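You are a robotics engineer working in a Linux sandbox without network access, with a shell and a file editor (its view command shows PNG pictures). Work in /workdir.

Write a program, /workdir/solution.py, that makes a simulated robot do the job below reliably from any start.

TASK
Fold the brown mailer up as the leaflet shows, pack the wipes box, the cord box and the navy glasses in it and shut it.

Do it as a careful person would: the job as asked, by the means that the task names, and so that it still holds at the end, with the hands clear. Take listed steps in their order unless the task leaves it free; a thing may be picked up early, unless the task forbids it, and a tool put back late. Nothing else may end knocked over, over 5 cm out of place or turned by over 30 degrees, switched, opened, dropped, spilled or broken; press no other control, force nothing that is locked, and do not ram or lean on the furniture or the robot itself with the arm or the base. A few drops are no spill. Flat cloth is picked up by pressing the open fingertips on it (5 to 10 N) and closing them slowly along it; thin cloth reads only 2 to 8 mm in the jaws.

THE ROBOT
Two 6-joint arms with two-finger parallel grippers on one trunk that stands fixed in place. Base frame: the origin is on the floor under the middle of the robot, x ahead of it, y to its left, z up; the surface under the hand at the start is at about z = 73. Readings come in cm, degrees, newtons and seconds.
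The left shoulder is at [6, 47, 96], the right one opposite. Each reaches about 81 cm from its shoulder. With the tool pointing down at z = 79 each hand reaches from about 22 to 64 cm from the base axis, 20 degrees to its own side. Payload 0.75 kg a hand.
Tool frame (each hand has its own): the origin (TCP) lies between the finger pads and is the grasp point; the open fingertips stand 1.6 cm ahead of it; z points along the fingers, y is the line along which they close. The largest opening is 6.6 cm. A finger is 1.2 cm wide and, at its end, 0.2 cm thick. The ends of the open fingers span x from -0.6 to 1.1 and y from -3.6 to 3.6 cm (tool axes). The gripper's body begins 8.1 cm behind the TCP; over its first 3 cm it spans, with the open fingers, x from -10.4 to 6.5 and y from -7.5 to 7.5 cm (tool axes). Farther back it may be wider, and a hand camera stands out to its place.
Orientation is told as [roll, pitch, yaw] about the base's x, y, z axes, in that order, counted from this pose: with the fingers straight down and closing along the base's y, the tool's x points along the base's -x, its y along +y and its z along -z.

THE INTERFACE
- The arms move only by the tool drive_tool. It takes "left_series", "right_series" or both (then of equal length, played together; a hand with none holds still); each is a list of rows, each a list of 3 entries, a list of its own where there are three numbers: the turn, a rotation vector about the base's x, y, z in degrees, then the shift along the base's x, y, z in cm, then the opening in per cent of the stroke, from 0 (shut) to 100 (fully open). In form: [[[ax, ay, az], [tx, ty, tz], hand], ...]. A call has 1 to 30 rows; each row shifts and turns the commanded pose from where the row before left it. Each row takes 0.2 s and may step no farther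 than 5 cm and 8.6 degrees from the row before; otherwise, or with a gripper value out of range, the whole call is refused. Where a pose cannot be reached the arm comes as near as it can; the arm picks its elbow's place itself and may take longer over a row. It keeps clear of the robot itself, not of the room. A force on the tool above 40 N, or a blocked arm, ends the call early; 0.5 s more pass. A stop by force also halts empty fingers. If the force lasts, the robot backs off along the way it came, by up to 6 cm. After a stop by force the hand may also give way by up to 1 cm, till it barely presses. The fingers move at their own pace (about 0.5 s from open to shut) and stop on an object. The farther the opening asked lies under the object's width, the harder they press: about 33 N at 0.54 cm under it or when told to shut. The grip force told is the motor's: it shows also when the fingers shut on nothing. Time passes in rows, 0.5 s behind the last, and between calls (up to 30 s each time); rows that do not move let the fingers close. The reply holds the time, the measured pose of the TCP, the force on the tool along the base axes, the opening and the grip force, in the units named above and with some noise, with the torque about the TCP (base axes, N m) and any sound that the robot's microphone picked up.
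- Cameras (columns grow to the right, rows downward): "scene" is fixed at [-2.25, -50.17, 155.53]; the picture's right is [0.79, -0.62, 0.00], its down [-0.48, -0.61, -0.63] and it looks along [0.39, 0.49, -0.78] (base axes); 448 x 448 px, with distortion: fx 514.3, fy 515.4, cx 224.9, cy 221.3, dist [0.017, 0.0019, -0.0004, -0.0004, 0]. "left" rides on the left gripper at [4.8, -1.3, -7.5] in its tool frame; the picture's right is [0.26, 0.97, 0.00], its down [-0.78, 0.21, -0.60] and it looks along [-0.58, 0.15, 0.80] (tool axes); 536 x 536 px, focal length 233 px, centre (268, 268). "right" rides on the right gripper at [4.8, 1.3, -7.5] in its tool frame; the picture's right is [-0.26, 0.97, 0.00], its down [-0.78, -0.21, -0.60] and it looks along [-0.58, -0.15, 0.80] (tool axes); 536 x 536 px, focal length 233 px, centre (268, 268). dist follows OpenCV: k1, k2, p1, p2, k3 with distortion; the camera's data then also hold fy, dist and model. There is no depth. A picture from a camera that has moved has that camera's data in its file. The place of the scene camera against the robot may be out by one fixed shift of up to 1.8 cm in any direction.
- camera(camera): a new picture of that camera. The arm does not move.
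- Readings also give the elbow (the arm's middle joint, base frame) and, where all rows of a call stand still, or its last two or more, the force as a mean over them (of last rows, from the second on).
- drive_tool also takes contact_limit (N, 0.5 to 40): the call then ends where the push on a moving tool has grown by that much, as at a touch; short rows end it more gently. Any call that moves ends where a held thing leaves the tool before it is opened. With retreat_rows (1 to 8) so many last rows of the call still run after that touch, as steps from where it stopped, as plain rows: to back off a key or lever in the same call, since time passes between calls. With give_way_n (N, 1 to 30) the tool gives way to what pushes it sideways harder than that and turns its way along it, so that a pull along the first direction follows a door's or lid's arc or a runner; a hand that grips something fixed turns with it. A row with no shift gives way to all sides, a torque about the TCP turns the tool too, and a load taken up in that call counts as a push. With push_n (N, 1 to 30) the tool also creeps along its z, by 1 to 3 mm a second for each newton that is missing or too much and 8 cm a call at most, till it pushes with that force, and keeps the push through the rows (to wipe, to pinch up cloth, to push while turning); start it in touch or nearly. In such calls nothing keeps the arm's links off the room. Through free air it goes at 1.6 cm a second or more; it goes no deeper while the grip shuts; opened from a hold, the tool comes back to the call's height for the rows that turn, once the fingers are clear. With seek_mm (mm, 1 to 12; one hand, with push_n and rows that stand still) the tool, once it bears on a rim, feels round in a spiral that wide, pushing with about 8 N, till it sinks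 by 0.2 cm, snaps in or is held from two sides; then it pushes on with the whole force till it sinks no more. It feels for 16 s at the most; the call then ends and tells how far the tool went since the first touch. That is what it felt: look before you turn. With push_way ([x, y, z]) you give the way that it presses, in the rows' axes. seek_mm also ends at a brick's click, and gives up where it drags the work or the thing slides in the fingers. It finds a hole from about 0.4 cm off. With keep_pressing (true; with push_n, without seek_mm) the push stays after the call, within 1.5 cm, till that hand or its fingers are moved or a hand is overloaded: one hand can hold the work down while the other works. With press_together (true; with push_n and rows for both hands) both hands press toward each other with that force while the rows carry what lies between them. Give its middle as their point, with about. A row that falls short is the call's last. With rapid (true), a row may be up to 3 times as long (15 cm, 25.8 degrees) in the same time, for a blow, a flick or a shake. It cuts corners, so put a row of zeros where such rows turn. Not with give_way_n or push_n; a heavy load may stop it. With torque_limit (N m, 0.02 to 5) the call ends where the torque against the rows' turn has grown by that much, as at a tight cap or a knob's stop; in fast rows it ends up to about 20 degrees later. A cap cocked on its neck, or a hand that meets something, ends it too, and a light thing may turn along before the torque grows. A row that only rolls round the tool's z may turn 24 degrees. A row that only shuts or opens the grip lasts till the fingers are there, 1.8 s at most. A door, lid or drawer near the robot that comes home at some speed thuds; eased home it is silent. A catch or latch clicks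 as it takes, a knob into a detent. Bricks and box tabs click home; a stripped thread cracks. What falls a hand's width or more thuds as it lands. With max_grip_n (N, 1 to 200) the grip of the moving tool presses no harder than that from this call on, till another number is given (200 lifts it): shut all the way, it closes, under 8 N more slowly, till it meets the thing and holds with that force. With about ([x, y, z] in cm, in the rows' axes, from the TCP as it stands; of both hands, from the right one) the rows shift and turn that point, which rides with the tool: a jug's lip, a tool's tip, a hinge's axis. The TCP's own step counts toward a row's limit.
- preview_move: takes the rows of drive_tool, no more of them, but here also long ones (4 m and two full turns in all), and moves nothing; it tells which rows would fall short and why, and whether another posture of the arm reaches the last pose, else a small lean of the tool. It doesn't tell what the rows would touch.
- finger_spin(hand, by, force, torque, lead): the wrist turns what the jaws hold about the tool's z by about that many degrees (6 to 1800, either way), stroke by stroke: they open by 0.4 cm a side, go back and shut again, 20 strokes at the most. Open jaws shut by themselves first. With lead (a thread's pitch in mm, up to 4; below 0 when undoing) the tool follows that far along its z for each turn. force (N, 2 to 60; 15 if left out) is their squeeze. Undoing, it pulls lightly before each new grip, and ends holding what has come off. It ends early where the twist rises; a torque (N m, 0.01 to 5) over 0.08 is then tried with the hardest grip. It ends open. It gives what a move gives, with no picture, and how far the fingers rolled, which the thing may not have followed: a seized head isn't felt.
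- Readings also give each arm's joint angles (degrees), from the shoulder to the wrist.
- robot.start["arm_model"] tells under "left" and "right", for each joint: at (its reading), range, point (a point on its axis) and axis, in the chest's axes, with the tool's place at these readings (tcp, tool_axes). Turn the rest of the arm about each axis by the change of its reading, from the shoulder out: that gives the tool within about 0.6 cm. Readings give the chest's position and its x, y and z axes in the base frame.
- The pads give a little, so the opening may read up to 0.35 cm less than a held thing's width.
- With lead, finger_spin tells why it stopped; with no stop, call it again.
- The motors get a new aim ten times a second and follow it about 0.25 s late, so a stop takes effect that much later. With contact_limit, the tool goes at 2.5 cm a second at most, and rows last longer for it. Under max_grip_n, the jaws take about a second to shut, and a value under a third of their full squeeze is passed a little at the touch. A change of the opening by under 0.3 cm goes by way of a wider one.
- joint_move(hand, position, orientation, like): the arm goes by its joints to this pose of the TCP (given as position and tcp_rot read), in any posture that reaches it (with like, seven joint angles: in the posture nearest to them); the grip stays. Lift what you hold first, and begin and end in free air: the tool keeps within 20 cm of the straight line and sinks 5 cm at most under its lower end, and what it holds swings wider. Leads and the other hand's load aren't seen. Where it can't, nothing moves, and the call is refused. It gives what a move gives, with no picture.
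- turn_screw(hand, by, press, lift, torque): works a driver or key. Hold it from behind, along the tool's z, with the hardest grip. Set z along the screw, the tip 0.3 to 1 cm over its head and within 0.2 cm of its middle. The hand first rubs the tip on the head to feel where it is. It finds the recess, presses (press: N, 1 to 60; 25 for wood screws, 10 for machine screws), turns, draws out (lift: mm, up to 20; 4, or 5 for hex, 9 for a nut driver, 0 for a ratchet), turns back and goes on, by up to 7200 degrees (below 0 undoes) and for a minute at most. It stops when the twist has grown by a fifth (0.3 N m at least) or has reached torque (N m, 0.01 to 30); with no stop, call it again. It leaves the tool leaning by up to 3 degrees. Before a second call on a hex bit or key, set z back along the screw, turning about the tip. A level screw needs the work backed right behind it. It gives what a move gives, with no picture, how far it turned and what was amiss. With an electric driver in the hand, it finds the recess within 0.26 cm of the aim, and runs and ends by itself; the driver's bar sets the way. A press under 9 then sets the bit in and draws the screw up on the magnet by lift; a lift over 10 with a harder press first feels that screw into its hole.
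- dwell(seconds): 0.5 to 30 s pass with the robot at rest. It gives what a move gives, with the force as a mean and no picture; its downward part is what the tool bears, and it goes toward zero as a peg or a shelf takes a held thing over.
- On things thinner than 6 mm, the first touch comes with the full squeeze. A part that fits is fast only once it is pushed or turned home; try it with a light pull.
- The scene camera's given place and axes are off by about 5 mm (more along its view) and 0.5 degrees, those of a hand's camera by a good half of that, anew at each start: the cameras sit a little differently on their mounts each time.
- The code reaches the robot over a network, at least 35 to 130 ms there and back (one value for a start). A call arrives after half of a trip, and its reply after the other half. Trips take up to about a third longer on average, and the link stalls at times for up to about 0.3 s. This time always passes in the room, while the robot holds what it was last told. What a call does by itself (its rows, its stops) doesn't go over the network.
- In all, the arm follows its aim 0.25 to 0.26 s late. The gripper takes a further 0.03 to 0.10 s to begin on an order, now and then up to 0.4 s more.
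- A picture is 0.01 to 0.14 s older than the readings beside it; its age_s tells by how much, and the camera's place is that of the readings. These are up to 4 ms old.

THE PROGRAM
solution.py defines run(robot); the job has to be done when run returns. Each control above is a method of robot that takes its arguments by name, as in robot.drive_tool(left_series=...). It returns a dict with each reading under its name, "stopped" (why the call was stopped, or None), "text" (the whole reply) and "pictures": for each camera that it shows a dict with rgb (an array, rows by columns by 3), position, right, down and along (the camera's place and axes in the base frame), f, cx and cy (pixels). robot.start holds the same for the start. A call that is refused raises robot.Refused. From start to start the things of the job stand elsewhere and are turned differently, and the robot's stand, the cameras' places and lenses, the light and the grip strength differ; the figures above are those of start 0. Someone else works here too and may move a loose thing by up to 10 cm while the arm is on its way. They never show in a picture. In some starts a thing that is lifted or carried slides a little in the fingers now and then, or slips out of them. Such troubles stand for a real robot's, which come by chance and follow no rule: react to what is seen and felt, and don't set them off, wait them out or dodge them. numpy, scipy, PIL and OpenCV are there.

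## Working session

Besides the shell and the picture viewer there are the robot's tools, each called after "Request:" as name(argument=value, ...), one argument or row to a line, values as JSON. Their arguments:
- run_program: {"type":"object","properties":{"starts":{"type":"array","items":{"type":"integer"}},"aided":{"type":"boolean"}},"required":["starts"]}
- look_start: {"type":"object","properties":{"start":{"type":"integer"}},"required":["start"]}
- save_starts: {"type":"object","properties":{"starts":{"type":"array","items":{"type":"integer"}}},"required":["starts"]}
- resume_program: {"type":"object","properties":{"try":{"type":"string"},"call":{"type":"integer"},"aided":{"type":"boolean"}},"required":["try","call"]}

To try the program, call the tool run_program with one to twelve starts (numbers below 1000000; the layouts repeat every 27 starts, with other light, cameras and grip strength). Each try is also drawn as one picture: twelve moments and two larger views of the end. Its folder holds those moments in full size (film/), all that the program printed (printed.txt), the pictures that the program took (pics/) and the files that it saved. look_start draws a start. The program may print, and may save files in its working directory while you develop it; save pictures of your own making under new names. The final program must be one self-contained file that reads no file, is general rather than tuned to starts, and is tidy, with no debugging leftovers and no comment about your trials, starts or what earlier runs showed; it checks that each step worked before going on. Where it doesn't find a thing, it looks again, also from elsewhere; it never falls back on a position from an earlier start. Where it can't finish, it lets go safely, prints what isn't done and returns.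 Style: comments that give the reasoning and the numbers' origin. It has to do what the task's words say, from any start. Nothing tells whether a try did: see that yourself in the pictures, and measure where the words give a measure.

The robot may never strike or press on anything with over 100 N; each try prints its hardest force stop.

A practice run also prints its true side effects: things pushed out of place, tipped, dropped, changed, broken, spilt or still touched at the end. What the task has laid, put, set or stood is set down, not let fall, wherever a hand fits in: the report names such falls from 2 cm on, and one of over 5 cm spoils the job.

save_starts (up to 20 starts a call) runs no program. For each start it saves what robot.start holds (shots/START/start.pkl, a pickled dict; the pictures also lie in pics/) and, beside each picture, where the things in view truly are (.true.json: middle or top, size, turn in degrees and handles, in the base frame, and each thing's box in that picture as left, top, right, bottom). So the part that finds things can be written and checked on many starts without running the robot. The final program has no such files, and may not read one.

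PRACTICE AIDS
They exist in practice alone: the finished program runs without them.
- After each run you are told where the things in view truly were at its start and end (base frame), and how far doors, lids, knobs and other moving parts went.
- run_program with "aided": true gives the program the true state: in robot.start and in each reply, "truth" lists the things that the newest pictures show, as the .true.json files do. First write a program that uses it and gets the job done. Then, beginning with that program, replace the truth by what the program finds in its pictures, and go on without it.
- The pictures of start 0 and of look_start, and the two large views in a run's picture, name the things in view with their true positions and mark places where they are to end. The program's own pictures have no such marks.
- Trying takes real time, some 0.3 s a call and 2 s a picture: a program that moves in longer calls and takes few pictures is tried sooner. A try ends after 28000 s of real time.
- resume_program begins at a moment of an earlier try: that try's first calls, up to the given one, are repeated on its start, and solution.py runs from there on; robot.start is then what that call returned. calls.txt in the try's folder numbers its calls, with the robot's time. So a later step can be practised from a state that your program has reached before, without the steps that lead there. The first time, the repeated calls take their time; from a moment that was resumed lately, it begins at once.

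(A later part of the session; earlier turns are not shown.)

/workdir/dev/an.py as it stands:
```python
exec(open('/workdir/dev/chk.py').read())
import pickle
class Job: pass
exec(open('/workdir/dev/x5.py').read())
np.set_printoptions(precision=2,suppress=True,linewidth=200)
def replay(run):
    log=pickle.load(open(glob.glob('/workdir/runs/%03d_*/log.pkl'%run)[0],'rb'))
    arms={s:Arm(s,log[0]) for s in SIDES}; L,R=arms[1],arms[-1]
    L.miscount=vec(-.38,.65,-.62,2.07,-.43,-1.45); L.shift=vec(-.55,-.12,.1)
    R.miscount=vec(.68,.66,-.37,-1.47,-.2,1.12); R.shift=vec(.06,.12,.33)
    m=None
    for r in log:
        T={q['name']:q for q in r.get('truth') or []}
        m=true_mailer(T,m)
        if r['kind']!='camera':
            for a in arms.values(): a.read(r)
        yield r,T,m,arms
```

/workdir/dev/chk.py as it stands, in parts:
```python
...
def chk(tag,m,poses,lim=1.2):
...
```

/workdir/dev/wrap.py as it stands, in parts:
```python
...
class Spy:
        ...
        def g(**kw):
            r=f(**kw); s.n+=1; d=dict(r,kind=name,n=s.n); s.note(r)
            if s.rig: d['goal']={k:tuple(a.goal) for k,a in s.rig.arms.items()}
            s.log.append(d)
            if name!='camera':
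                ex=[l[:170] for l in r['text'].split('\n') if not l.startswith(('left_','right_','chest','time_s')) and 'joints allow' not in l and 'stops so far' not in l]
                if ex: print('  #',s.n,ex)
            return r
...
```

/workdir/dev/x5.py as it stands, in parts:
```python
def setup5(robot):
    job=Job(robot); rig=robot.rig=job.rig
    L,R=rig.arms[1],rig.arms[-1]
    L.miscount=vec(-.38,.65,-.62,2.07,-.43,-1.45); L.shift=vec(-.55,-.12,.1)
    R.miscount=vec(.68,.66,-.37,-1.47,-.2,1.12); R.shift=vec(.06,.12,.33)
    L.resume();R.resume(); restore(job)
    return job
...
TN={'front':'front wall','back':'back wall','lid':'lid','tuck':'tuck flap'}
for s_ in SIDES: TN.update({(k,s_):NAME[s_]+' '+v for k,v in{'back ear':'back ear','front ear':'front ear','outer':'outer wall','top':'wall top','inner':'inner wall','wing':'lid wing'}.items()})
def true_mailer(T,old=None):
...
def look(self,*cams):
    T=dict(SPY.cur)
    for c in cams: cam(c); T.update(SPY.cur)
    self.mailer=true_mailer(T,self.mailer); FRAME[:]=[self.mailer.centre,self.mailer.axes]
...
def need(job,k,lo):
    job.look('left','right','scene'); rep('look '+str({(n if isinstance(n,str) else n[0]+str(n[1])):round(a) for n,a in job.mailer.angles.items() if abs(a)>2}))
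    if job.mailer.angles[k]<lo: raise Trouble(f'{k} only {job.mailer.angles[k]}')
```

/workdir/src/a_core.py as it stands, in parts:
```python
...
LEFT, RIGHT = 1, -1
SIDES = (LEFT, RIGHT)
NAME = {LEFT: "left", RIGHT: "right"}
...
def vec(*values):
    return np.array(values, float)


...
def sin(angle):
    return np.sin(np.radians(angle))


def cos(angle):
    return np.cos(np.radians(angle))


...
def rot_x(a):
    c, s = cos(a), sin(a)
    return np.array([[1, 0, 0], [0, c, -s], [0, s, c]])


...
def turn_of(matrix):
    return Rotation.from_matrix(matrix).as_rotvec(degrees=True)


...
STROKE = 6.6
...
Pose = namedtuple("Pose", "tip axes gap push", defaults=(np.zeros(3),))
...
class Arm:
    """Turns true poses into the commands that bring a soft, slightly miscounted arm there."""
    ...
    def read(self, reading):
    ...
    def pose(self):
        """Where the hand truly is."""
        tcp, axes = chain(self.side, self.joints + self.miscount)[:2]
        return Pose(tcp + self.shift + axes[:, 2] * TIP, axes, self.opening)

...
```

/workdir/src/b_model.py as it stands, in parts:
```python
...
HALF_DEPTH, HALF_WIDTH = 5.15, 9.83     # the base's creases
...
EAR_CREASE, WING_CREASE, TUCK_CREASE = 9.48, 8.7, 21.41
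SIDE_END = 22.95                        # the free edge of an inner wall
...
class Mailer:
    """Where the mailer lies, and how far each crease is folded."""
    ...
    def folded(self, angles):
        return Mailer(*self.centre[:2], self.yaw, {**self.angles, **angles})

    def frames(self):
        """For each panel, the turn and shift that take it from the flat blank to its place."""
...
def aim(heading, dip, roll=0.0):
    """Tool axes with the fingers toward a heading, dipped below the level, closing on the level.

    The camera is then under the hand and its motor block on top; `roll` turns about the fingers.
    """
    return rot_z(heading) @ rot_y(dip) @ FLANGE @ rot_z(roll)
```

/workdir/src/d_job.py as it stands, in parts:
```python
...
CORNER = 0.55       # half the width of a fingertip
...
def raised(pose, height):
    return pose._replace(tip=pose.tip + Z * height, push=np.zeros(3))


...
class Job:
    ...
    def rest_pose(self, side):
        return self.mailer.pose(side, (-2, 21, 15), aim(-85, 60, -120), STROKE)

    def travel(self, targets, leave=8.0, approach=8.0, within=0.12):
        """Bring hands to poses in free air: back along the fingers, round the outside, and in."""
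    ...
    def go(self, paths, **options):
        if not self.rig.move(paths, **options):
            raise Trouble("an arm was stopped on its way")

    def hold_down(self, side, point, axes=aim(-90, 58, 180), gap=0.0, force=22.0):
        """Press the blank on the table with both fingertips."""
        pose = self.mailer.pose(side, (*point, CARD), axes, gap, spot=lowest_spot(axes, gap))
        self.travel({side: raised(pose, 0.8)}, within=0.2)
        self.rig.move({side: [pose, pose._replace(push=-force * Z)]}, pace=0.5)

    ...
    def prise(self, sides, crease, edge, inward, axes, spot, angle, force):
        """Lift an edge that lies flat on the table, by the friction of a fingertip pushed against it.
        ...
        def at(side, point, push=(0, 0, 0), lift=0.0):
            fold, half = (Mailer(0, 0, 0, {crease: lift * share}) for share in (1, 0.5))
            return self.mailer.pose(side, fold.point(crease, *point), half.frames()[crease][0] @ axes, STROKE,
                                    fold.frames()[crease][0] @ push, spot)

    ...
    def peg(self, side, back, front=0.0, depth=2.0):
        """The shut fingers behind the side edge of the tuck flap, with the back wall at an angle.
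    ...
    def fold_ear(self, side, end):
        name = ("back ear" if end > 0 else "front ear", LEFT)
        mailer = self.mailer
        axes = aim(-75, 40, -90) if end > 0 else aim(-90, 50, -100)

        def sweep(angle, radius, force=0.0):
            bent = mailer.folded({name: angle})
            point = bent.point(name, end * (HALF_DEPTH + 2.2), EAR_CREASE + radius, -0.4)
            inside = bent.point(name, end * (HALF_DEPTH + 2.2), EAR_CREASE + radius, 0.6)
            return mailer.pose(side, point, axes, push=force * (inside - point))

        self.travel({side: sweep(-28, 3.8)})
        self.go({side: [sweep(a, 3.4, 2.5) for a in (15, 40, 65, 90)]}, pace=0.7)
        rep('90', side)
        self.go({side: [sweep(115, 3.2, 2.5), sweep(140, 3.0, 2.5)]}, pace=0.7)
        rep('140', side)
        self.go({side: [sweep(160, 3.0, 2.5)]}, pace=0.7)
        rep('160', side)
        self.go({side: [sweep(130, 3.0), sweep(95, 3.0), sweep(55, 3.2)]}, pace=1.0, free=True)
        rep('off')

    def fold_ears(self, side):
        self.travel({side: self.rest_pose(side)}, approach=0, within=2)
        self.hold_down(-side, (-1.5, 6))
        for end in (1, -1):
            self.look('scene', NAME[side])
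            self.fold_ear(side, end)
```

```bash
cd /workdir; cat > /tmp/a.py <<'E'
exec(open('dev/an.py').read())
for r,T,m,arms in replay(20):
    if 65<=r['n']<=74 and r['kind']!='camera':
        p=arms[1].pose(); g=Pose(*r['goal'][1]); print(r['n'],(p.tip-m.centre)@m.axes,(g.tip-m.centre)@m.axes,arms[1].force,turn_of(p.axes@g.axes.T),m.angles['back'],m.angles['back ear',1],r['time_s']); chk('  ',m,{1:p})
E
python3 /tmp/a.py; python3 dev/mont.py l -6: 3 500
```

```text
65 [-1.93 20.82 15.46] [-2.04 21.02 15.  ] [ 0.5  0.3 -0.1] [-0.4  -0.6  -0.53] 66.7 -0.8 159.0
: [l q[-27 4 124 -40 41 -35]]
66 [-1.88 20.72 15.6 ] [-1.93 20.82 15.46] [ 0.4 -1.  -1.2] [-0.12 -0.19  0.05] 66.7 -0.8 165.6
: [l q[-27 4 124 -40 41 -35]]
67 [-1.83 20.71 15.64] [-1.9  20.83 15.46] [ 0.4 -0.9 -0.6] [-0.06 -0.28 -0.05] 66.7 -0.8 168.6
: [l q[-27 4 124 -40 41 -35]]
68 [-1.82 20.69 15.67] [-1.9  20.8  15.46] [ 0.5  0.2 -0.2] [-0.14 -0.32 -0.02] 66.6 -0.8 170.4
: [l q[-27 4 124 -40 41 -35]]
71 [ 8.46 13.52  1.04] [ 8.12 12.63  1.27] [-0.9  4.6  2.5] [0.22 0.36 1.07] 62.5 2.9 175.3
: [l q[ -25 42 109 -104 35 52] fin-1/back ear=0.1]
72 [ 8.56 13.45  0.94] [ 8.08 12.64  1.27] [-1.7  8.8  0.2] [0.54 0.33 1.08] 62.4 1.9 176.2
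: [l q[ -26 42 109 -103 35 51] fin-1/back ear=0.0]
73 [ 8.31 13.43  1.13] [ 7.75 12.8   1.27] [ 1.3  9.2 -0.7] [ 0.17 -0.18  0.77] 62.4 6.6 177.0
: [l q[ -26 42 108 -104 35 52] fin-1/back ear=0.1]
74 [0.65 7.56 4.08] [ 2.41 10.24  3.52] [ 0.5  0.1 -1.1] [-1.12 -0.34 -3.68] 66.4 42.9 180.4
: [l q[ -37 36 116 -114 33 56]]
runs/020_start5 6
```

View /workdir/out/m.png

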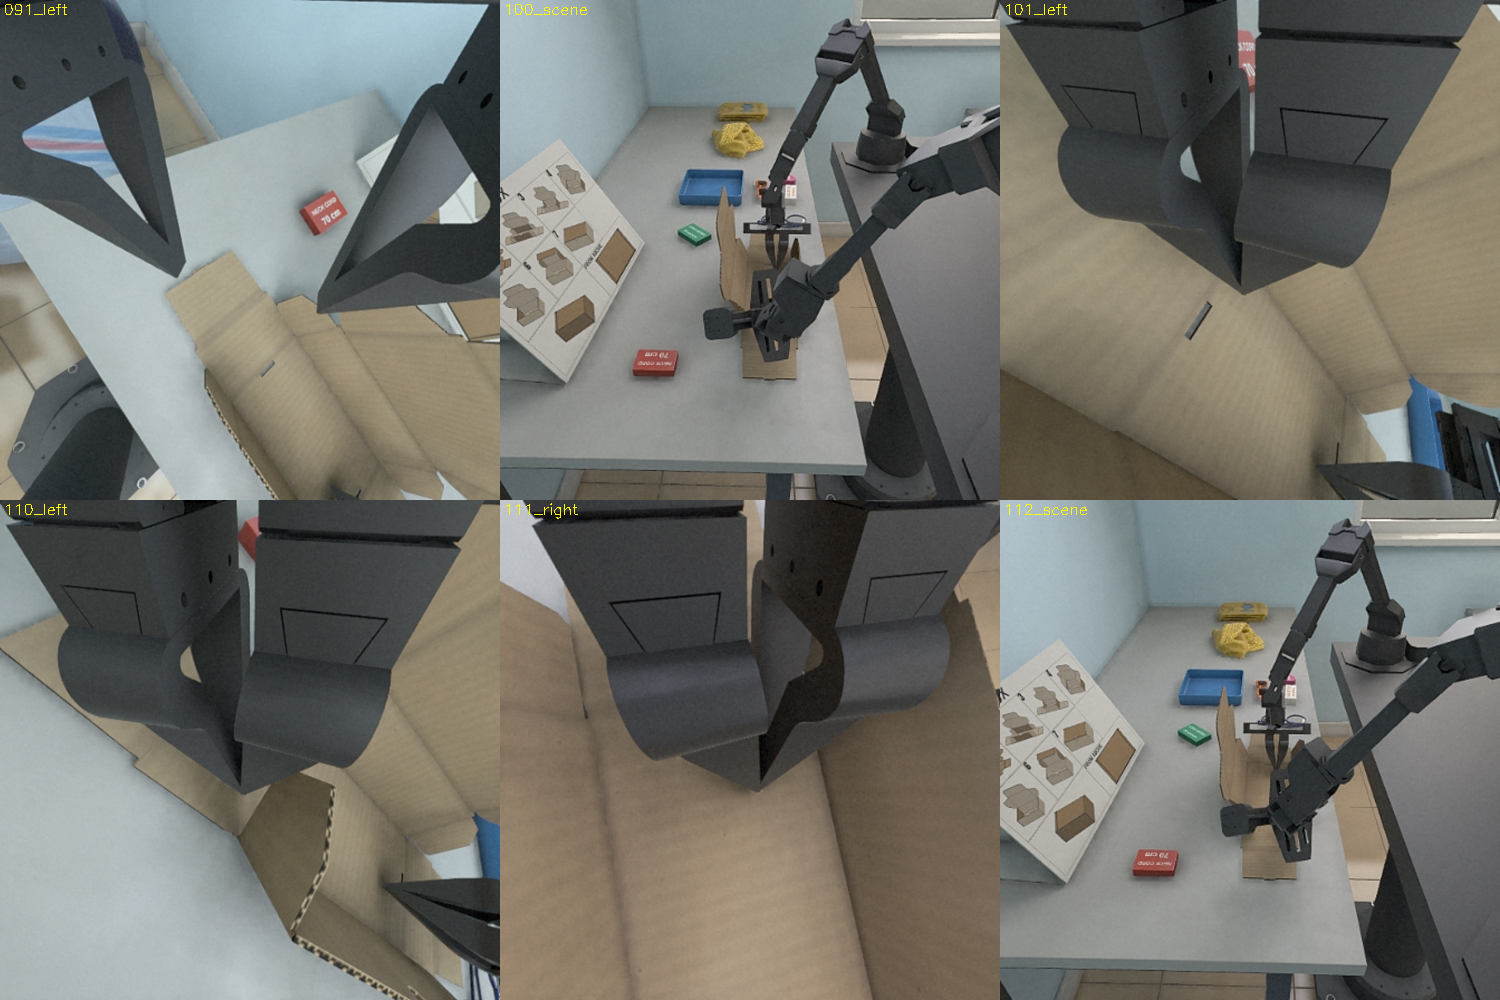

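```bash
cd /workdir
python3 - <<'E'
s=open('src/d_job.py').read()
s=s.replace("""        axes = aim(-75, 40, -90) if end > 0 else aim(-90, 50, -100)

        def sweep(angle, radius, force=0.0):
""","""
        def sweep(angle, radius, force=0.0):
            axes = aim(np.interp(angle, (0, 90), (-92, -75)), 40, -90) if end > 0 else aim(-90, 50, -100)
""")
s=s.replace("""        self.travel({side: sweep(-28, 3.8)})
""","""        start = sweep(mailer.angles[name[0], side] - 5, 3.6)
        self.travel({side: start._replace(tip=start.tip + mailer.axes @ vec(2.6 * end, 0, 0))})
""")
open('src/d_job.py','w').write(s)
E
cat > dev/e15.py <<'E'
def main(robot):
    job=setup5(robot); job.look()
    job.fold_ears(1); need(job,('back ear',1),50)
    job.fold_ears(-1)
    job.travel({s:job.rest_pose(s) for s in SIDES},approach=0,within=2); need(job,('back ear',-1),50)
    job.prise(SIDES,('inner',1),(2.2,22.95),-Y,rot_x(-4)@aim(0,80,180),(-CORNER,-STROKE/2,0),45,10)
    need(job,('back ear',-1),50)
E
cat > /tmp/a.py <<'E'
exec(open('dev/chk.py').read())
m=Mailer(38,0,0,{'back':67,'front':65,'lid':17,**{(k,s):83 for k in('back ear','front ear') for s in SIDES}})
for ax in (aim(0,80,180),aim(0,80,0),aim(0,90,0)):
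    print((rot_x(-4)@ax))
    for v,z in((20,.3),(14,5),(9,5),(9,2)): chk('',m,{s:m.pose(s,(0,v,z),rot_x(-4)@ax,6.6) for s in SIDES})
E
python3 /tmp/a.py; ./mk e15 20 64
```

```text
[[ 1.   0.   0.2]
 [ 0.  -1.  -0.1]
 [ 0.2  0.1 -1. ]]
: [l q[-42 31 113 9 26 130]] [r q[ 42 31 113 -9 26 -130]] hands 26.3 rail/rail
: [l q[-48 30 102 8 39 126]] [r q[ 48 30 102 -8 39 -126]] hands 14.3 rail/rail
: [l q[-52 35 92 8 44 122]] [r q[ 52 35 92 -8 44 -122]] hands 4.3 rail/rail
: [l q[-52 39 92 8 40 121]] [r q[ 52 39 92 -8 40 -121]] hands 4.3 rail/rail
[[-1.   0.   0.2]
 [-0.   1.  -0.1]
 [-0.2 -0.1 -1. ]]
: [l q[-42 31 113 9 26 -50]] [r q[ 42 31 113 -9 26 50]] hands 26.3 rail/rail
: [l q[-48 30 102 8 39 -54]] [r q[ 48 30 102 -8 39 54]] hands 14.3 rail/rail
: [l q[-52 35 92 8 44 -58] block/tuck=-0.3] [r q[52 35 92 -8 44 58] block/tuck=-0.3] hands 4.3 rail/rail
: [l q[-52 39 92 8 40 -59] block/lid=-0.9 block/tuck=0.0 block/wing=-0.8] [r q[52 39 92 -8 40 59] block/lid=-0.9 block/tuck=-0.1 block/wing=-0.8] hands 4.3 rail/rail
[[-1.   0.   0. ]
 [-0.   1.  -0.1]
 [-0.  -0.1 -1. ]]
: [l q[-39 34 106 -5 38 -35]] [r q[ 39 34 106 5 38 35]] hands 26.4 rail/rail
: [l q[-45 33 95 -4 49 -42]] [r q[45 33 95 4 49 42]] hands 14.4 rail/rail
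: [l q[-49 38 84 -3 54 -47] block/lid=-0.2 block/tuck=-0.4 block/wing=0.2] [r q[49 38 84 3 54 47] block/lid=-0.2 block/tuck=-0.4 block/wing=0.2] hands 4.4 rail/rail
: [l q[-49 42 85 -3 50 -47] block/lid=-1.0 block/tuck=-0.2 block/wing=-1.9] [r q[49 42 85 3 50 47] block/lid=-1.0 block/tuck=-0.2 block/wing=-1.9] hands 4.4 rail/rail
```

Request:
resume_program(
  try="020_start5",
  call=64,
  aided=true,
)

```text
start 5: the program ran to its end; ended at 255 s after 59 calls; force stops 0; side effects: none; picture: runs/021_start5/film.png
truly, at the start (base frame, cm): brown mailer middle [33.8, 1.3, 73.1], turned -87.0 degrees; wipes box middle [56.7, -19.9, 73.8], turned 136.0 degrees; brown mailer inside top [34.2, 1.4, 73.3], turned -87.0 degrees; cord box middle [57.9, 21.3, 73.8], turned 0.0 degrees; navy glasses middle [33.9, -26.8, 74.3], turned -11.0 degrees; brown mailer left outer wall middle [33.1, 14.3, 73.1], turned to -0.0 degrees (shut 90.0, open 0.0); brown mailer left back ear middle [41.3, 13.5, 73.1], turned to 0.0 degrees (shut 90.0, open 0.0); brown mailer left wall top middle [32.9, 17.8, 73.1], turned to -0.0 degrees (shut 90.0, open 0.0); brown mailer back wall middle [42.1, 1.8, 73.1], turned to -0.0 degrees (shut 90.0, open 0.0); brown mailer left front ear middle [25.0, 12.6, 73.1], turned to -0.0 degrees (shut 90.0, open 0.0); brown mailer front wall middle [25.5, 0.9, 73.1], turned to -0.0 degrees (shut 90.0, open 0.0); navy glasses right temple middle [33.5, -25.9, 73.8], turned to 87.6 degrees (shut 88.0, open 0.0); brown mailer left inner wall middle [32.7, 21.2, 73.1], turned to -0.0 degrees (shut 90.0, open 0.0); navy glasses left temple middle [34.5, -26.0, 73.2], turned to 85.0 degrees (shut 85.0, open 0.0); brown mailer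 left lid wing middle [49.6, 13.2, 73.1], turned to 0.0 degrees (shut 90.0, open 0.0); orange sunglasses middle [39.6, -44.9, 73.9], turned -87.0 degrees
truly, at the end (base frame, cm): brown mailer middle [37.0, 0.9, 73.2], turned -84.0 degrees; wipes box middle [56.7, -19.9, 73.8], turned 136.0 degrees; cord box middle [57.9, 21.3, 73.8], turned 0.0 degrees; navy glasses middle [33.9, -26.8, 74.3], turned -11.0 degrees; brown mailer right inner wall middle [39.1, -18.9, 73.5], turned to 8.4 degrees (shut 90.0, open 0.0); brown mailer left inner wall middle [34.9, 20.6, 73.5], turned to 7.5 degrees (shut 90.0, open 0.0); brown mailer left wall top middle [35.3, 17.3, 73.2], turned to -0.2 degrees (shut 90.0, open 0.0); brown mailer right wall top middle [38.7, -15.5, 73.2], turned to -1.5 degrees (shut 90.0, open 0.0); brown mailer left outer wall middle [35.7, 13.8, 73.2], turned to 0.0 degrees (shut 90.0, open 0.0); brown mailer right outer wall middle [38.4, -12.0, 73.2], turned to 0.1 degrees (shut 90.0, open 0.0); brown mailer left back ear middle [41.4, 12.0, 76.7], turned to 61.4 degrees (shut 90.0, open 0.0); brown mailer right back ear middle [43.4, -8.5, 76.9], turned to 75.8 degrees (shut 90.0, open 0.0); brown mailer left front ear middle [31.3, 10.4, 76.8], turned to 75.6 degrees (shut 90.0, open 0.0); navy glasses left temple middle [34.5, -26.0, 73.2], turned to 85.0 degrees (shut 85.0, open 0.0); navy glasses right temple middle [33.5, -25.9, 73.8], turned to 87.6 degrees (shut 88.0, open 0.0); brown mailer right front ear middle [33.4, -9.1, 76.9], turned to 88.2 degrees (shut 90.0, open 0.0)
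truly, parts that move: brown mailer left outer wall turns from 90 (shut) to 0 (open) degrees: -0 at the start, -0 to 2 on the way, 0 at the end; brown mailer left back ear turns from 90 (shut) to 0 (open) degrees: 0 at the start, -0.8 to 151 on the way, 61.4 at the end; brown mailer left wall top turns from 90 (shut) to 0 (open) degrees: -0 at the start, -0.2 to 15.3 on the way, -0.2 at the end; brown mailer back wall turns from 90 (shut) to 0 (open) degrees: -0 at the start, -0 to 72 on the way, 49.2 at the end; brown mailer left front ear turns from 90 (shut) to 0 (open) degrees: -0 at the start, -13.6 to 161.3 on the way, 75.6 at the end; brown mailer front wall turns from 90 (shut) to 0 (open) degrees: -0 at the start, -0 to 141.5 on the way, 61.6 at the end; navy glasses right temple turns from 88 (shut) to 0 (open) degrees: 87.6 at the start, 87.6 to 87.6 on the way, 87.6 at the end; brown mailer left inner wall turns from 90 (shut) to 0 (open) degrees: -0 at the start, -0 to 27.8 on the way, 7.5 at the end
9.95 3.08] e[ 0.05 -0.08 0.06] F[-1. 2. 0.] g0.0 | M[37.8, 0.8, 73.1] 1 t0 bw=54 fw=83 lbe=76 lfe=86 rbe=-1 rwt=-1
84 140: l p[-3.5 7.28 2.87] e[-0.19 -0.26 0.07] F[-0. 2. 2.] g0.0 | M[37.8, 0.8, 73.1] 1 t0 bw=54 fw=66 lbe=76 lfe=142 rbe=-1 rwt=-1
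85 160: l p[-4.38 6.75 2.55] e[-0.27 -0.1 -0.08] F[ 2. -0. 2.] g0.0 | M[37.8, 0.8, 73.1] 1 t0 bw=54 fw=64 lbe=76 lfe=161 rbe=-1 rwt=-1
86 off: | M[37.8, 0.8, 73.1] 1 t0 bw=54 fw=64 lbe=76 lfe=82 rbe=-1 rwt=-1
89 look {'front': 64, 'back': 54, 'lid': 16, 'back ear1': 76, 'front ear1': 82}: | M[37.8, 0.8, 73.1] 1 t0 bw=54 fw=64 lbe=76 lfe=82 rbe=-1 rwt=-1
99 90: r p[ 3.53 -9.89 3.91] e[-0.15 0.14 -0.01] F[ 2. 0. -1.] g0.0 | M[36.7, 0.4, 73.1] 6 t0 bw=57 fw=66 lbe=61 lfe=76 rbe=90 rwt=-1
100 140: r p[ 4.68 -7.44 3.58] e[0.15 0.09 0.27] F[-2. -2. 2.] g0.0 | M[36.7, 0.4, 73.1] 6 t0 bw=51 fw=66 lbe=61 lfe=76 rbe=132 rwt=-1
101 160: r p[ 5.37 -6.85 2.98] e[ 0.18 -0. 0.15] F[-2. -1. 2.] g0.0 | M[36.7, 0.4, 73.1] 6 t0 bw=49 fw=66 lbe=61 lfe=76 l=15 rbe=150 rwt=-1
102 off: | M[36.7, 0.4, 73.1] 6 t0 bw=49 fw=66 lbe=61 lfe=76 rbe=76 riw=1 rwt=-1
107 90: r p[-3.09 -9.97 3.43] e[-0.17 0.06 -0.1 ] F[-3. -3. 1.] g0.0 | M[36.7, 0.4, 73.1] 6 t0 bw=49 fw=67 lbe=61 lfe=76 rbe=76 rfe=86 riw=1 rwt=-1
108 140: r p[-4.17 -7.37 2.99] e[-0.28 0.17 -0.12] F[-1. -1. 2.] g0.0 | M[36.7, 0.4, 73.1] 6 t0 bw=49 fw=61 lbe=61 lfe=76 rbe=76 rfe=152 riw=1 rwt=-1
109 160: r p[-5.01 -6.86 2.56] e[-0.38 -0.01 -0.22] F[1. 0. 2.] g0.0 | M[36.7, 0.4, 73.1] 6 t0 bw=49 fw=58 lbe=61 lfe=76 rbe=76 rfe=172 rwt=-1
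110 off: | M[36.7, 0.4, 73.1] 6 t0 bw=49 fw=62 lbe=61 lfe=76 rbe=76 rfe=88 riw=1 rwt=-1
114 look {'front': 66, 'back': 49, 'lid': 15, 'back ear1': 61, 'front ear1': 76, 'back ear-1': 76, 'front ear-1': 88}: | M[36.7, 0.4, 73.2] 6 t0 lbe=61 lfe=76 rfe=88 riw=1 rwt=-1
118 touch: l p[ 2.5 20.78 0.13] e[-0.24 0.41 -0.3 ] F[ 1. -0. 8.] g6.6 r p[ 2.71 -20.42 0.35] e[-0.03 -0.05 -0.07] F[-1. -1. 5.] g6.58 | M[36.7, 0.4, 73.2] 6 t0 lbe=61 lfe=76 rbe=76 riw=1 rwt=-1
119 up: l p[ 2.87 17.98 3.3 ] e[ 0.13 -0.26 0.02] F[-0. 7. 3.] g6.6 r p[ 3.1 -18.04 3.53] e[0.36 0.05 0.09] F[-1. -9. 5.] g6.6 | M[37.1, 0.3, 73.1] 6 t0 lbe=61 lfe=76 liw=28 lwt=15 rbe=76 rfe=88 riw=29 rwt=15
120 off: | M[37.0, 0.9, 73.2] 6 t0 lbe=61 lfe=76 liw=8 rbe=76 riw=8 rwt=-2
123 look {'front': 66, 'back': 49, 'lid': 15, 'back ear1': 61, 'front ear1': 76, 'inner1': 8, 'back ear-1': 76, 'front ear-1': 88, 'inner-1': 8}: | M[37.0, 0.9, 73.2] 6 t0 lbe=61 lfe=76 liw=8 rbe=76 rfe=88 riw=8 rwt=-2
```

```bash
cd /workdir; ./p 6; cat > /tmp/a.py <<'E'
exec(open('dev/an.py').read())
for r,T,m,arms in replay(21):
    if 89<=r['n']<=99 and r['kind']!='camera':
        print(r['n'],m.centre,round(m.yaw),[(a.pose().tip-m.centre)@m.axes for a in arms.values()],[a.force for a in arms.values()],m.angles['back'],m.angles['back ear',1],r['time_s'])
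E
python3 /tmp/a.py; python3 dev/mont.py l -6: 3 500
```

```text
74 90: l p[2.9 9.86 3.73] e[-0.01 -0.17 0.21] F[ 2. -0. -2.] g0.0 | M[37.8, 0.8, 73.1] 1 t0 bw=72 fw=78 lbe=91 rbe=-1
75 140: l p[4.18 7.53 3.52] e[ 0.31 -0.01 0.42] F[-3. 2. 2.] g0.0 | M[37.8, 0.8, 73.1] 1 t0 bw=61 fw=78 lbe=134 l=16 rbe=-1
76 160: l p[4.92 6.9 3.13] e[0.31 0.05 0.35] F[-1. 2. 1.] g0.0 | M[37.8, 0.8, 73.1] 1 t0 bw=58 fw=78 lbe=151 l=16 rbe=-1
77 off: | M[37.8, 0.8, 73.1] 1 t0 bw=54 fw=78 lbe=76 rbe=-1
83 90: l p[-2.24 9.95 3.08] e[ 0.05 -0.08 0.06] F[-1. 2. 0.] g0.0 | M[37.8, 0.8, 73.1] 1 t0 bw=54 fw=83 lbe=76 lfe=86 rbe=-1 rwt=-1
84 140: l p[-3.5 7.28 2.87] e[-0.19 -0.26 0.07] F[-0. 2. 2.] g0.0 | M[37.8, 0.8, 73.1] 1 t0 bw=54 fw=66 lbe=76 lfe=142 rbe=-1 rwt=-1
90 [37.72  0.79 73.  ] 1 [array([-3.31, 11.79,  2.71]), array([ -1.69, -20.85,  15.19])] [array([ 0.7, -2.3, -0.9]), array([ 0.7, -0.3, -1.9])] 54.5 76.2 201.9
91 [37.05  0.5  73.  ] 4 [array([-0.34,  5.98,  1.59]), array([ -2.09, -20.41,  15.31])] [array([-1.9,  0.7,  0. ]), array([ 0.4, -0.2, -0.9])] 54.6 76.2 207.1
92 [36.94  0.53 73.  ] 5 [array([-0.27,  5.89,  1.26]), array([ -2.17, -20.42,  15.33])] [array([1. , 0.2, 1. ]), array([-0.1, -0.7, -0.2])] 54.6 76.2 208.0
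93 [36.71  0.36 73.  ] 6 [array([0.15, 5.9 , 0.29]), array([ -2.29, -20.22,  15.35])] [array([ 1.5, -0.7, 19. ]), array([-0.3, -0.2, -0.5])] 54.2 62.5 209.6
96 [36.74  0.36 73.  ] 6 [array([0.14, 5.9 , 0.28]), array([  9.36, -12.93,   1.25])] [array([ 0.6,  0.5, 21.6]), array([-2. , -0.5,  1.4])] 54.2 62.5 213.9
97 [36.74  0.36 73.  ] 6 [array([0.13, 5.9 , 0.28]), array([ 10.03, -13.17,   1.45])] [array([ 2.7, -1.4, 16.2]), array([-2.9, -1.3,  0.7])] 54.2 62.5 214.8
98 [36.74  0.36 73.  ] 6 [array([0.13, 5.9 , 0.28]), array([  9.56, -13.07,   1.16])] [array([ 1.8, -1.8, 15.7]), array([ 2.1,  0.8, -0.4])] 54.2 62.5 215.6
99 [36.72  0.36 73.  ] 6 [array([0.14, 5.9 , 0.28]), array([ 3.49, -9.91,  3.91])] [array([ 0.7, -0.1, 17.9]), array([ 2.3,  0.7, -1.3])] 56.9 61.4 219.1
runs/021_start5 6
```

View /workdir/out/m.png

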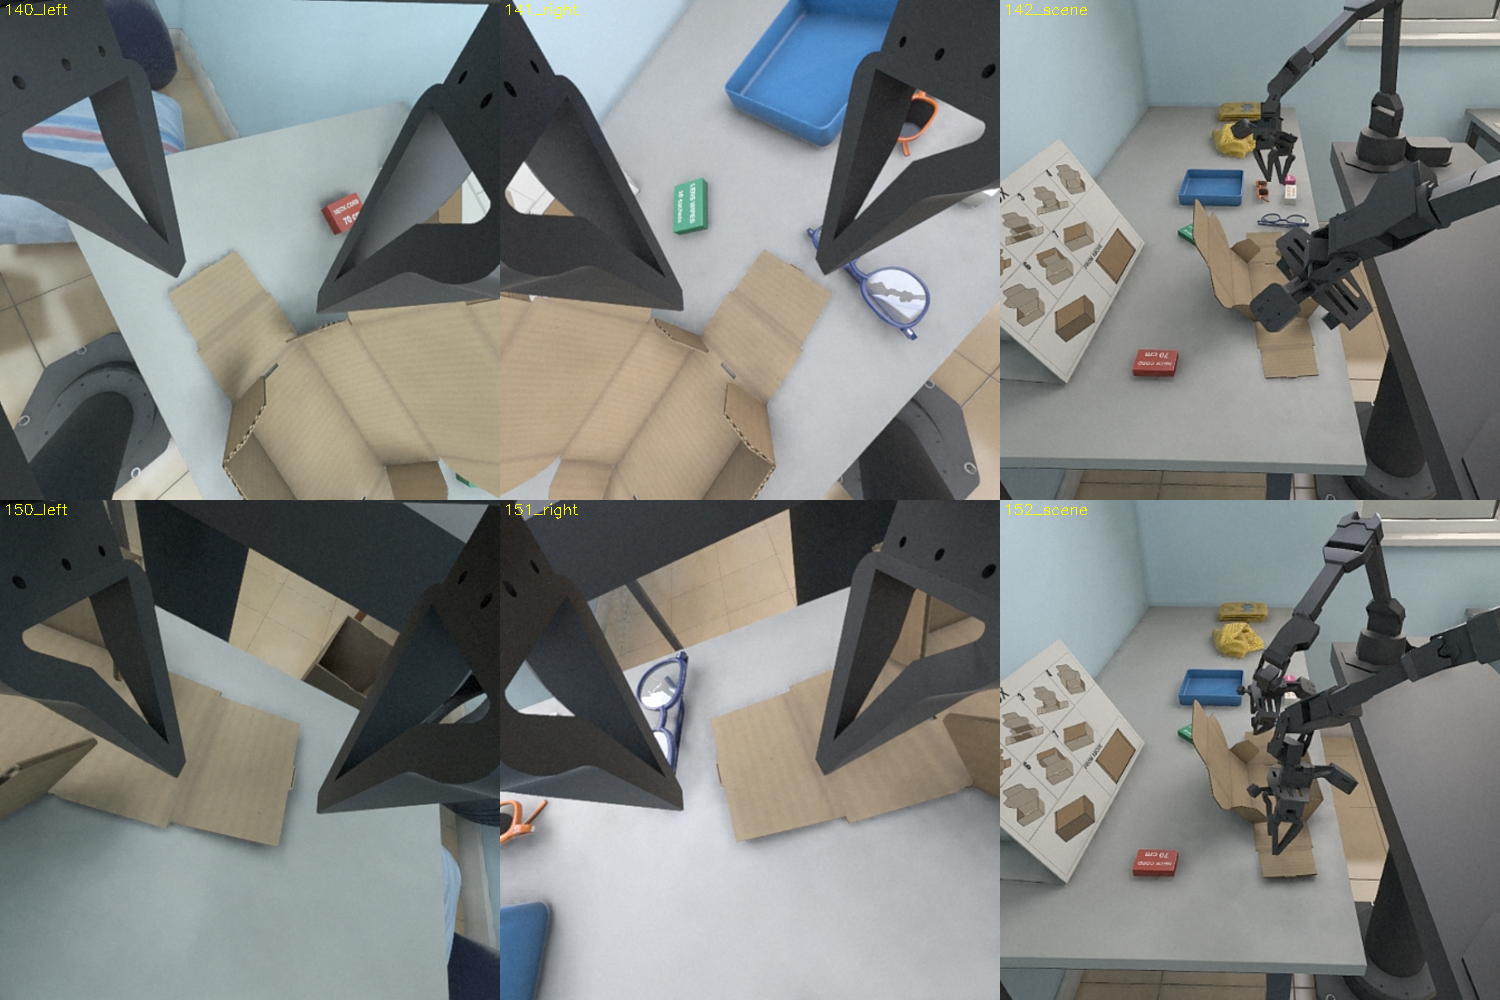

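```bash
cd /workdir; cat >> src/d_job.py <<'E'

    def stand_wall(self, side, end):
        name = "back" if end > 0 else "front"
        mailer = self.mailer

        def press(angle, force=0.0):
            point = mailer.folded({name: angle}).point(name, end * (HALF_DEPTH + 4.6), 8.0, -0.5)
            return mailer.pose(side, point, aim(-112, 35, -90) if end > 0 else aim(-70, 50, -100), push=-end * force * X)

        angle = mailer.angles[name]
        start = press(max(angle, 55))
        self.travel({side: start._replace(tip=start.tip + mailer.axes @ vec(2.0 * end, 0, 0))})
        self.go({side: [press(75, 1), press(92, 3)]}, pace=1.0, rest=1)
        rep('92', side)
        self.go({side: [press(75), press(55)]}, pace=1.0, free=True)
        rep('off')

    def roll_side(self, side):
        mailer = self.mailer
        outer, top, inner = (("outer", LEFT), ("top", LEFT), ("inner", LEFT))
        radius = 4.0

        def push(foot, bend, gap, force=3.0):
            bent = mailer.folded({outer: foot, top: bend / 2, inner: bend / 2})
            slope = foot + bend
            axes = rot_x(-np.interp(slope, (115, 230), (12, 2))) @ aim(0, 84, 180)
            if slope < 100:
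                point, spot = bent.point(inner, 0, SIDE_END, 0), (0, gap / 2 + 1.1, -1.9)
            else:
                point, spot = bent.point(inner, 0, 16.82 + radius, -0.1), (0, gap / 2 + 0.1, -0.1)
            way = foot + max(0.0, 30 - foot) * (bend < 85) + max(0.0, bend - 110)
            return mailer.pose(side, point, axes, gap, force * vec(0, -cos(way), -sin(way)), spot)

        start = sum(mailer.angles[part, side] for part in ("outer", "top", "inner"))
        first = push(0, max(start, 22), 0, 0)
        self.travel({side: first._replace(tip=first.tip + mailer.axes @ vec(0, side, 0))})
        self.go({side: [push(0, 30, 0, 4), push(0, 50, 0, 5), push(0, 70, 0, 4), push(0, 90, 0)]}, pace=0.7)
        rep('0/90', side)
        self.go({side: [push(15, 90, 1), push(30, 90, 3), push(45, 90, 5)]}, pace=1.0)
        rep('45/90', side)
        self.go({side: [push(60, 90, 6.2), push(75, 90, 6.2), push(88, 90, 6.2)]}, pace=1.0)
        self.look('scene', NAME[side])
        rep('90/90', side)
        self.go({side: [push(88, 110, 5.6), push(88, 130, 4.3)]}, pace=0.5)
        rep('90/130', side)
        self.go({side: [push(88, 150, 3.0, 1), push(88, 165, 2.0, 0)]}, pace=0.5)
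        rep('90/165', side)
        end = mailer.pose(side, (0, EAR_CREASE, 2.4), aim(0, 84, 180), 1.0)
        self.go({side: [end]}, pace=0.5, rest=3)
        rep('gap 1', side)
        self.go({side: [end._replace(gap=0.3)]}, rest=3)
        rep('shut', side)
        self.go({side: [end._replace(gap=3)]}, rest=3)
        rep('open', side)
        self.go({side: [raised(end._replace(gap=3), 6)]}, free=True)
        rep('off')
E
cat > dev/e15.py <<'E'
def main(robot):
    job=setup5(robot); job.look()
    job.stand_wall(-1,1); job.stand_wall(-1,-1)
    job.travel({s:job.rest_pose(s) for s in SIDES},approach=0,within=2); need(job,'back',50)
    side=1
    job.hold_down(-side,(-0.5,4.3),rot_x(-12)@aim(0,82,180)); job.look()
    job.prise([side],('inner',1),(2.2,22.95),-Y,rot_x(-4)@aim(0,84,180),(-CORNER,-STROKE/2,0),72,9)
    need(job,('inner',side),10)
    job.roll_side(side)
    need(job,('inner',side),10)
E
cat > dev/dry.py <<'E'
# dry run of an experiment with a perfect robot; prints clearances.  python3 dev/dry.py "code"
exec(open('/workdir/dev/chk.py').read())
exec(open('/workdir/src/d_job.py').read())
class FakeRig:
    def __init__(s):
        s.arms={}
        for k in SIDES:
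            a=s.arms[k]=Arm.__new__(Arm); a.side=k; a.name=NAME[k]; a.miscount=np.zeros(6); a.shift=np.zeros(3); a.force=np.zeros(3); a.opening=0
            a.pose=lambda a=a:a.goal
        s.heard=''
    def move(s,paths,**k):
        paths={k:[p] if isinstance(p,Pose) else p for k,p in paths.items()}
        for i in range(max(map(len,paths.values()))):
            for k,p in paths.items(): s.arms[k].goal=p[min(i,len(p)-1)]
            k=next(iter(paths)); chk(str((s.arms[k].goal.tip-job.mailer.centre).round(1)),job.mailer,{k:a.goal for k,a in s.arms.items()})
        return True
    place=move
def rep(t,*a): print('--',t)
job=Job.__new__(Job); job.rig=FakeRig(); job.arms=job.rig.arms; job.look=lambda *a,**k:None
EARS=lambda a:{(k,s):a for k in('back ear','front ear') for s in SIDES}
SIDEW=lambda a:{(k,s):a for k in('outer','top','inner') for s in SIDES}
def start(m):
    job.mailer=m
    for k in SIDES: job.arms[k].goal=job.rest_pose(k)
exec(sys.argv[1])
E
python3 dev/dry.py "
start(Mailer(38,0,0,{'back':60,'front':65,'lid':16,**EARS(80)}))
job.stand_wall(-1,1); job.stand_wall(-1,-1)
start(Mailer(38,0,0,{'back':72,'front':75,'lid':16,**EARS(80)}))
job.hold_down(-1,(-0.5,4.3),rot_x(-12)@aim(0,82,180))
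job.prise([1],('inner',1),(2.2,22.95),-Y,rot_x(-4)@aim(0,84,180),(-CORNER,-STROKE/2,0),72,9)
job.roll_side(1)" | sed 's/\[l q\[-28 4 125 -40 42 -34\]\]//' | cut -c1-150; ./mk e15 21 110
```

```text
[ -2. -21. 15.]: [l q[-28 6 122 -39 42 -35]] [r q[ 28 6 122 39 42 35]] hands 36.6 tip/tip
[ -2.3 -25. 21.9]: [l q[-28 6 122 -39 42 -35]] [r q[ 21 -4 119 33 55 40]] hands 40.8 fin-1/tip
[ -2. -22. 13.]: [l q[-28 6 122 -39 42 -35]] [r q[ 19 16 119 52 55 -9]] hands 38.9 tip/tip
[ 12.5 -14.1 8.4]: [l q[-28 6 122 -39 42 -35]] [r q[ 18 54 66 57 76 -27]] hands 35.7 tip/tip
[10. -8. 3.8]: [l q[-28 6 122 -39 42 -35]] [r q[ 25 59 65 61 69 -28] cam/wing=0.6 fin+1/wing=-1.5 rail/wing=-0.0] hands 30.9 tip/tip
[ 7. -8. 4.4]: [l q[-28 6 122 -39 42 -35]] [r q[ 26 54 76 64 66 -32] fin+1/back=0.0 fin-1/back=-0.1 fin+1/lid=-0.3 fin+1/back ear=-0.9 fin-1/back ear=
[ 5.6 -8. 4.8]: [l q[-28 6 122 -39 42 -35]] [r q[ 27 52 80 65 64 -34] fin+1/back ear=-0.2 fin-1/back ear=-1.5 fin+1/wing=-2.5 rail/wing=-0.8 fin-1/win
-- 92
[ 7. -8. 4.4]: [l q[-28 6 122 -39 42 -35]] [r q[ 26 54 76 64 66 -32] fin+1/back=0.0 fin-1/back=-0.1 fin+1/lid=-0.3 fin+1/back ear=-0.9 fin-1/back ear=
[ 8.3 -8. 3.5]: [l q[-28 6 122 -39 42 -35]] [r q[ 26 57 71 63 67 -31] fin+1/back=-0.5 fin+1/back ear=-0.2 fin+1/wing=-1.8 rail/wing=-0.6] hands 30.5 t
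-- off
[ 8.3 -8. 3.5]: [l q[-28 6 122 -39 42 -35]] [r q[ 26 57 71 63 67 -31] fin+1/back=-0.5 fin+1/back ear=-0.2 fin+1/wing=-1.8 rail/wing=-0.6] hands 30.5 t
[ 10.8 -14.1 8.1]: [l q[-28 6 122 -39 42 -35]] [r q[ 19 51 72 58 74 -30]] hands 35.1 tip/tip
[ -2. -22. 13.]: [l q[-28 6 122 -39 42 -35]] [r q[ 13 17 130 81 56 -48]] hands 40.4 tip/tip
[-11.4 -12.8 10.2]: [l q[-28 6 122 -39 42 -35]] [r q[ 53 8 139 118 12 -32]!!] hands 33.1 fin-1/rail
[-9.7 -8. 4. ]: [l q[-28 6 122 -39 42 -35]] [r q[ 56 25 129 145 16 -57]] hands 27.9 tip/rail
[-7. -8. 4.4]: [l q[-28 6 122 -39 42 -35]] [r q[ 52 26 125 131 15 -46] fin+1/front=-0.0 fin-1/front=-0.3 fin+1/front ear=-0.5 fin-1/front ear=-0.8] ha
[-5.6 -8. 4.8]: [l q[-28 6 122 -39 42 -35]] [r q[ 50 26 123 122 15 -38] fin-1/front=0.0 fin+1/front ear=0.1 fin-1/front ear=-1.1] hands 26.6 tip/rail
-- 92
[-7. -8. 4.4]: [l q[-28 6 122 -39 42 -35]] [r q[ 52 26 125 131 15 -46] fin+1/front=-0.0 fin-1/front=-0.3 fin+1/front ear=-0.5 fin-1/front ear=-0.8] ha
[-8.3 -8. 3.5]: [l q[-28 6 122 -39 42 -35]] [r q[ 54 27 127 141 16 -54] fin+1/front=-0.6 fin+1/front ear=-0.2] hands 27.4 tip/rail
-- off
[ -2. -21. 15.]: [l q[-28 6 122 -39 42 -35]] [r q[ 28 6 122 39 42 35]] hands 36.6 tip/tip
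[ -2.3 -25. 21.9]: [l q[-28 6 122 -39 42 -35]] [r q[ 21 -4 119 33 55 40]] hands 40.8 fin-1/tip
[ -2. -22. 13.]: [l q[-28 6 122 -39 42 -35]] [r q[ 32 9 119 21 42 -53]] hands 33.7 fin-1/block
[-1.1 -6. 8.9]: [l q[-28 6 122 -39 42 -35]] [r q[ 53 31 91 1 44 -127]] hands 19.0 fin-1/rail
[ 0. -4.3 1.2]: [l q[-28 6 122 -39 42 -35]] [r q[ 53 43 86 1 37 -127]] hands 17.8 tip/rail
[ 0. -4.3 0.4]: [l q[-28 6 122 -39 42 -35]] [r q[ 53 44 86 1 36 -127]] hands 18.0 tip/rail
[ 0. -4.3 0.4]: [l q[-28 6 122 -39 42 -35]] [r q[ 53 44 86 1 36 -127]] hands 18.0 tip/rail
[-2. 21. 15.]: [l q[-28 6 122 -39 42 -35]] [r q[ 53 44 86 1 36 -127]] hands 18.0 tip/rail
[-2.3 25. 21.9]: [l q[-21 -4 119 -33 55 -40]] [r q[ 53 44 86 1 36 -127]] hands 23.6 tip/rail
[-2. 22. 13.]: [l q[-34 10 117 -16 44 47]] [r q[ 53 44 86 1 36 -127]] hands 17.7 block/rail
[ 2.3 20.6 5.4]: [l q[-38 26 107 1 40 141]] [r q[ 53 44 86 1 36 -127]] hands 13.3 rail/rail
[ 2.7 20.4 1.4]: [l q[-38 32 106 1 35 141]] [r q[ 53 44 86 1 36 -127]] hands 12.4 rail/rail
[ 2.7 20.4 0.4]: [l q[-38 34 106 1 33 141]] [r q[ 53 44 86 1 36 -127]] hands 12.5 rail/rail
[ 2.7 20.4 0.4]: [l q[-38 34 106 1 33 141]] [r q[ 53 44 86 1 36 -127]] hands 12.5 rail/rail
-- touch
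[ 2.7 19.7 0.4]: [l q[-38 34 105 1 34 140]] [r q[ 53 44 86 1 36 -127]] hands 11.8 rail/rail
[ 2.7 19.7 0.4]: [l q[-38 34 105 1 34 140]] [r q[ 53 44 86 1 36 -127]] hands 11.8 rail/rail
[ 2.7 19.6 0.7]: [l q[-39 34 103 4 36 138]] [r q[ 53 44 86 1 36 -127]] hands 11.4 rail/rail
[ 2.7 19.4 1.7]: [l q[-42 35 99 11 45 131]] [r q[ 53 44 86 1 36 -127]] hands 10.0 rail/rail
[ 2.7 18.8 2.7]: [l q[-45 38 93 15 55 126]] [r q[ 53 44 86 1 36 -127]] hands 8.2 rail/rail
[ 2.7 18.1 3.4]: [l q[-48 41 86 19 64 124] cam/wing=1.0] [r q[ 53 44 86 1 36 -127]] hands 6.1 rail/rail
[ 2.7 17.1 4. ]: [l q[-50 46 77 21 74 122] fin+1/back ear=-0.4 cam/wing=-0.4] [r q[ 53 44 86 1 36 -127]] hands 3.8 rail/rail
[ 2.7 15.9 4.3]: [l q[-53 52 67 24 84 122] fin+1/back ear=-1.8 cam/wing=-2.1] [r q[ 53 44 86 1 36 -127]] hands 1.4 rail/rail
-- up
[ 2.7 15.9 4.3]: [l q[-53 52 67 24 84 122] fin+1/back ear=-1.8 cam/wing=-2.1] [r q[ 53 44 86 1 36 -127]] hands 1.4 rail/rail
[ 2.7 16.6 6.2]: [l q[-52 49 69 24 85 123] cam/wing=0.0] [r q[ 53 44 86 1 36 -127]] hands 2.4 rail/rail
-- off
[ 2.7 16.6 6.2]: [l q[-52 49 69 24 85 123] cam/wing=0.0] [r q[ 53 44 86 1 36 -127]] hands 2.4 rail/rail
[ 1.9 12.3 12.9]: [l q[-55 49 54 23 100 126] cam/tuck=0.1] [r q[ 53 44 86 1 36 -127]] hands 1.7 rail/rail
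[-2. 22. 13.]: [l q[-42 19 101 5 66 143]] [r q[ 53 44 86 1 36 -127]] hands 14.2 rail/rail
[-0.6 25.9 8.1]: [l q[-30 13 123 -13 33 160]] [r q[ 53 44 86 1 36 -127]] hands 20.5 rail/rail
[ 0.2 24.2 0.4]: [l q[-31 28 120 -19 22 165]] [r q[ 53 44 86 1 36 -127]] hands 17.6 rail/rail
[ 0.2 22.9 1.2]: [l q[-33 27 119 -17 23 161]] [r q[ 53 44 86 1 36 -127]] hands 16.3 rail/rail
[ 0.2 21.5 3. ]: [l q[-35 25 117 -14 27 156]] [r q[ 53 44 86 1 36 -127]] hands 15.2 rail/rail
[ 0.2 19.6 4.2]: [l q[-37 25 114 -12 30 152]] [r q[ 53 44 86 1 36 -127]] hands 13.6 rail/rail
[ 0.2 17.4 4.7]: [l q[-40 26 111 -10 32 147]] [r q[ 53 44 86 1 36 -127]] hands 11.6 rail/rail
-- 0/90
[ 0. 16. 6.1]: [l q[-42 25 108 -9 34 144]] [r q[ 53 44 86 1 36 -127]] hands 10.5 rail/rail
[ 0. 15.2 7.1]: [l q[-43 24 106 -7 37 142]] [r q[ 53 44 86 1 36 -127]] hands 9.8 rail/rail
[ 0. 14.2 7.7]: [l q[-44 25 104 -5 40 139]] [r q[ 53 44 86 1 36 -127]] hands 8.8 rail/rail
-- 45/90
[ 0. 12.6 7.9]: [l q[-46 27 100 -3 43 135]] [r q[ 53 44 86 1 36 -127]] hands 7.1 rail/rail
[ 0. 10.5 7.6]: [l q[-49 30 94 -1 46 132]] [r q[ 53 44 86 1 36 -127]] hands 4.9 rail/rail
[0. 8.8 6.9]: [l q[-50 34 90 1 48 129]] [r q[ 53 44 86 1 36 -127]] hands 2.9 rail/rail
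-- 90/90
[0. 8.5 5.5]: [l q[-51 36 88 2 48 127]] [r q[ 53 44 86 1 36 -127]] hands 1.6 rail/rail
[0. 8.4 4.3]: [l q[-52 38 87 4 49 126]] [r q[ 53 44 86 1 36 -127]] hands 0.9 rail/rail
-- 90/130
[0. 8.6 3.2]: [l q[-52 40 86 5 49 125]] [r q[ 53 44 86 1 36 -127]] hands 0.7 rail/rail
[0. 9. 2.7]: [l q[-51 40 88 5 48 126]] [r q[ 53 44 86 1 36 -127]] hands 1.0 rail/rail
-- 90/165
[0. 9.5 2.4]: [l q[-52 40 87 6 49 124] fin-1/front ear=0.0] [r q[ 53 44 86 1 36 -127]] hands 1.0 rail/rail
-- gap 1
[0. 9.5 2.4]: [l q[-52 40 87 6 49 124] fin-1/front ear=0.0] [r q[ 53 44 86 1 36 -127]] hands 1.0 rail/rail
-- shut
[0. 9.5 2.4]: [l q[-52 40 87 6 49 124]] [r q[ 53 44 86 1 36 -127]] hands 1.0 rail/rail
-- open
[0. 9.5 8.4]: [l q[-52 34 85 6 57 126]] [r q[ 53 44 86 1 36 -127]] hands 3.1 rail/rail
-- off
```

```bash
cd /workdir; python3 - <<'E'
s=open('src/d_job.py').read()
a=s.index("    def stand_wall("); b=s.index("    def roll_side(")
s=s[:a]+'''    def stand_walls(self, side):
        mailer = self.mailer

        def press(angle, force=0.0):
            point = mailer.folded({"front": angle}).point("front", -HALF_DEPTH - 5.0, 7.0, -0.9)
            return mailer.pose(side, point, aim(-90, 70, -95), push=force * X)

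        self.travel({side: press(mailer.angles["front"] - 20)}, approach=5)
        self.go({side: [press(75, 1), press(92, 3)]}, pace=1.0, rest=1)
        rep('92', side)
        self.go({side: [press(75), press(55)]}, pace=1.0, free=True)
        angle = mailer.angles["back"]
        self.travel({side: self.peg(side, angle - 5, depth=-2)}, approach=7)
        self.go({side: [self.peg(side, a) for a in (angle - 5, 75, 88, 100)]}, pace=1.5)
        rep('100', side)
        self.go({side: [self.peg(side, 80), self.peg(side, 58), self.peg(side, 58, depth=-4)]}, pace=2.0, free=True)
        rep('off')

'''+s[b:]
s=s.replace("(115, 230), (12, 2)","(115, 230), (12, 7)").replace("(0, EAR_CREASE, 2.4), aim(0, 84, 180), 1.0","(0, EAR_CREASE, 2.4), rot_x(-4) @ aim(0, 84, 180), 1.0")
s=s.replace("half.frames()[crease][0] @ axes, STROKE,","half.frames()[crease][0] @ axes, 2 * abs(spot[1]),")
open('src/d_job.py','w').write(s)
s=open('dev/e15.py').read()
s=s.replace("job.stand_wall(-1,1); job.stand_wall(-1,-1)","job.stand_walls(-1)").replace("(-0.5,4.3),rot_x(-12)","(-0.5,3.2),rot_x(-22)").replace("(2.2,22.95),-Y,rot_x(-4)@aim(0,84,180),(-CORNER,-STROKE/2,0)","(-2.3,22.95),-Y,rot_x(-7)@aim(0,84,180),(-CORNER,-2,0)")
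open('dev/e15.py','w').write(s)
E
./mk e15 21 110
```

```text
(no output)
```

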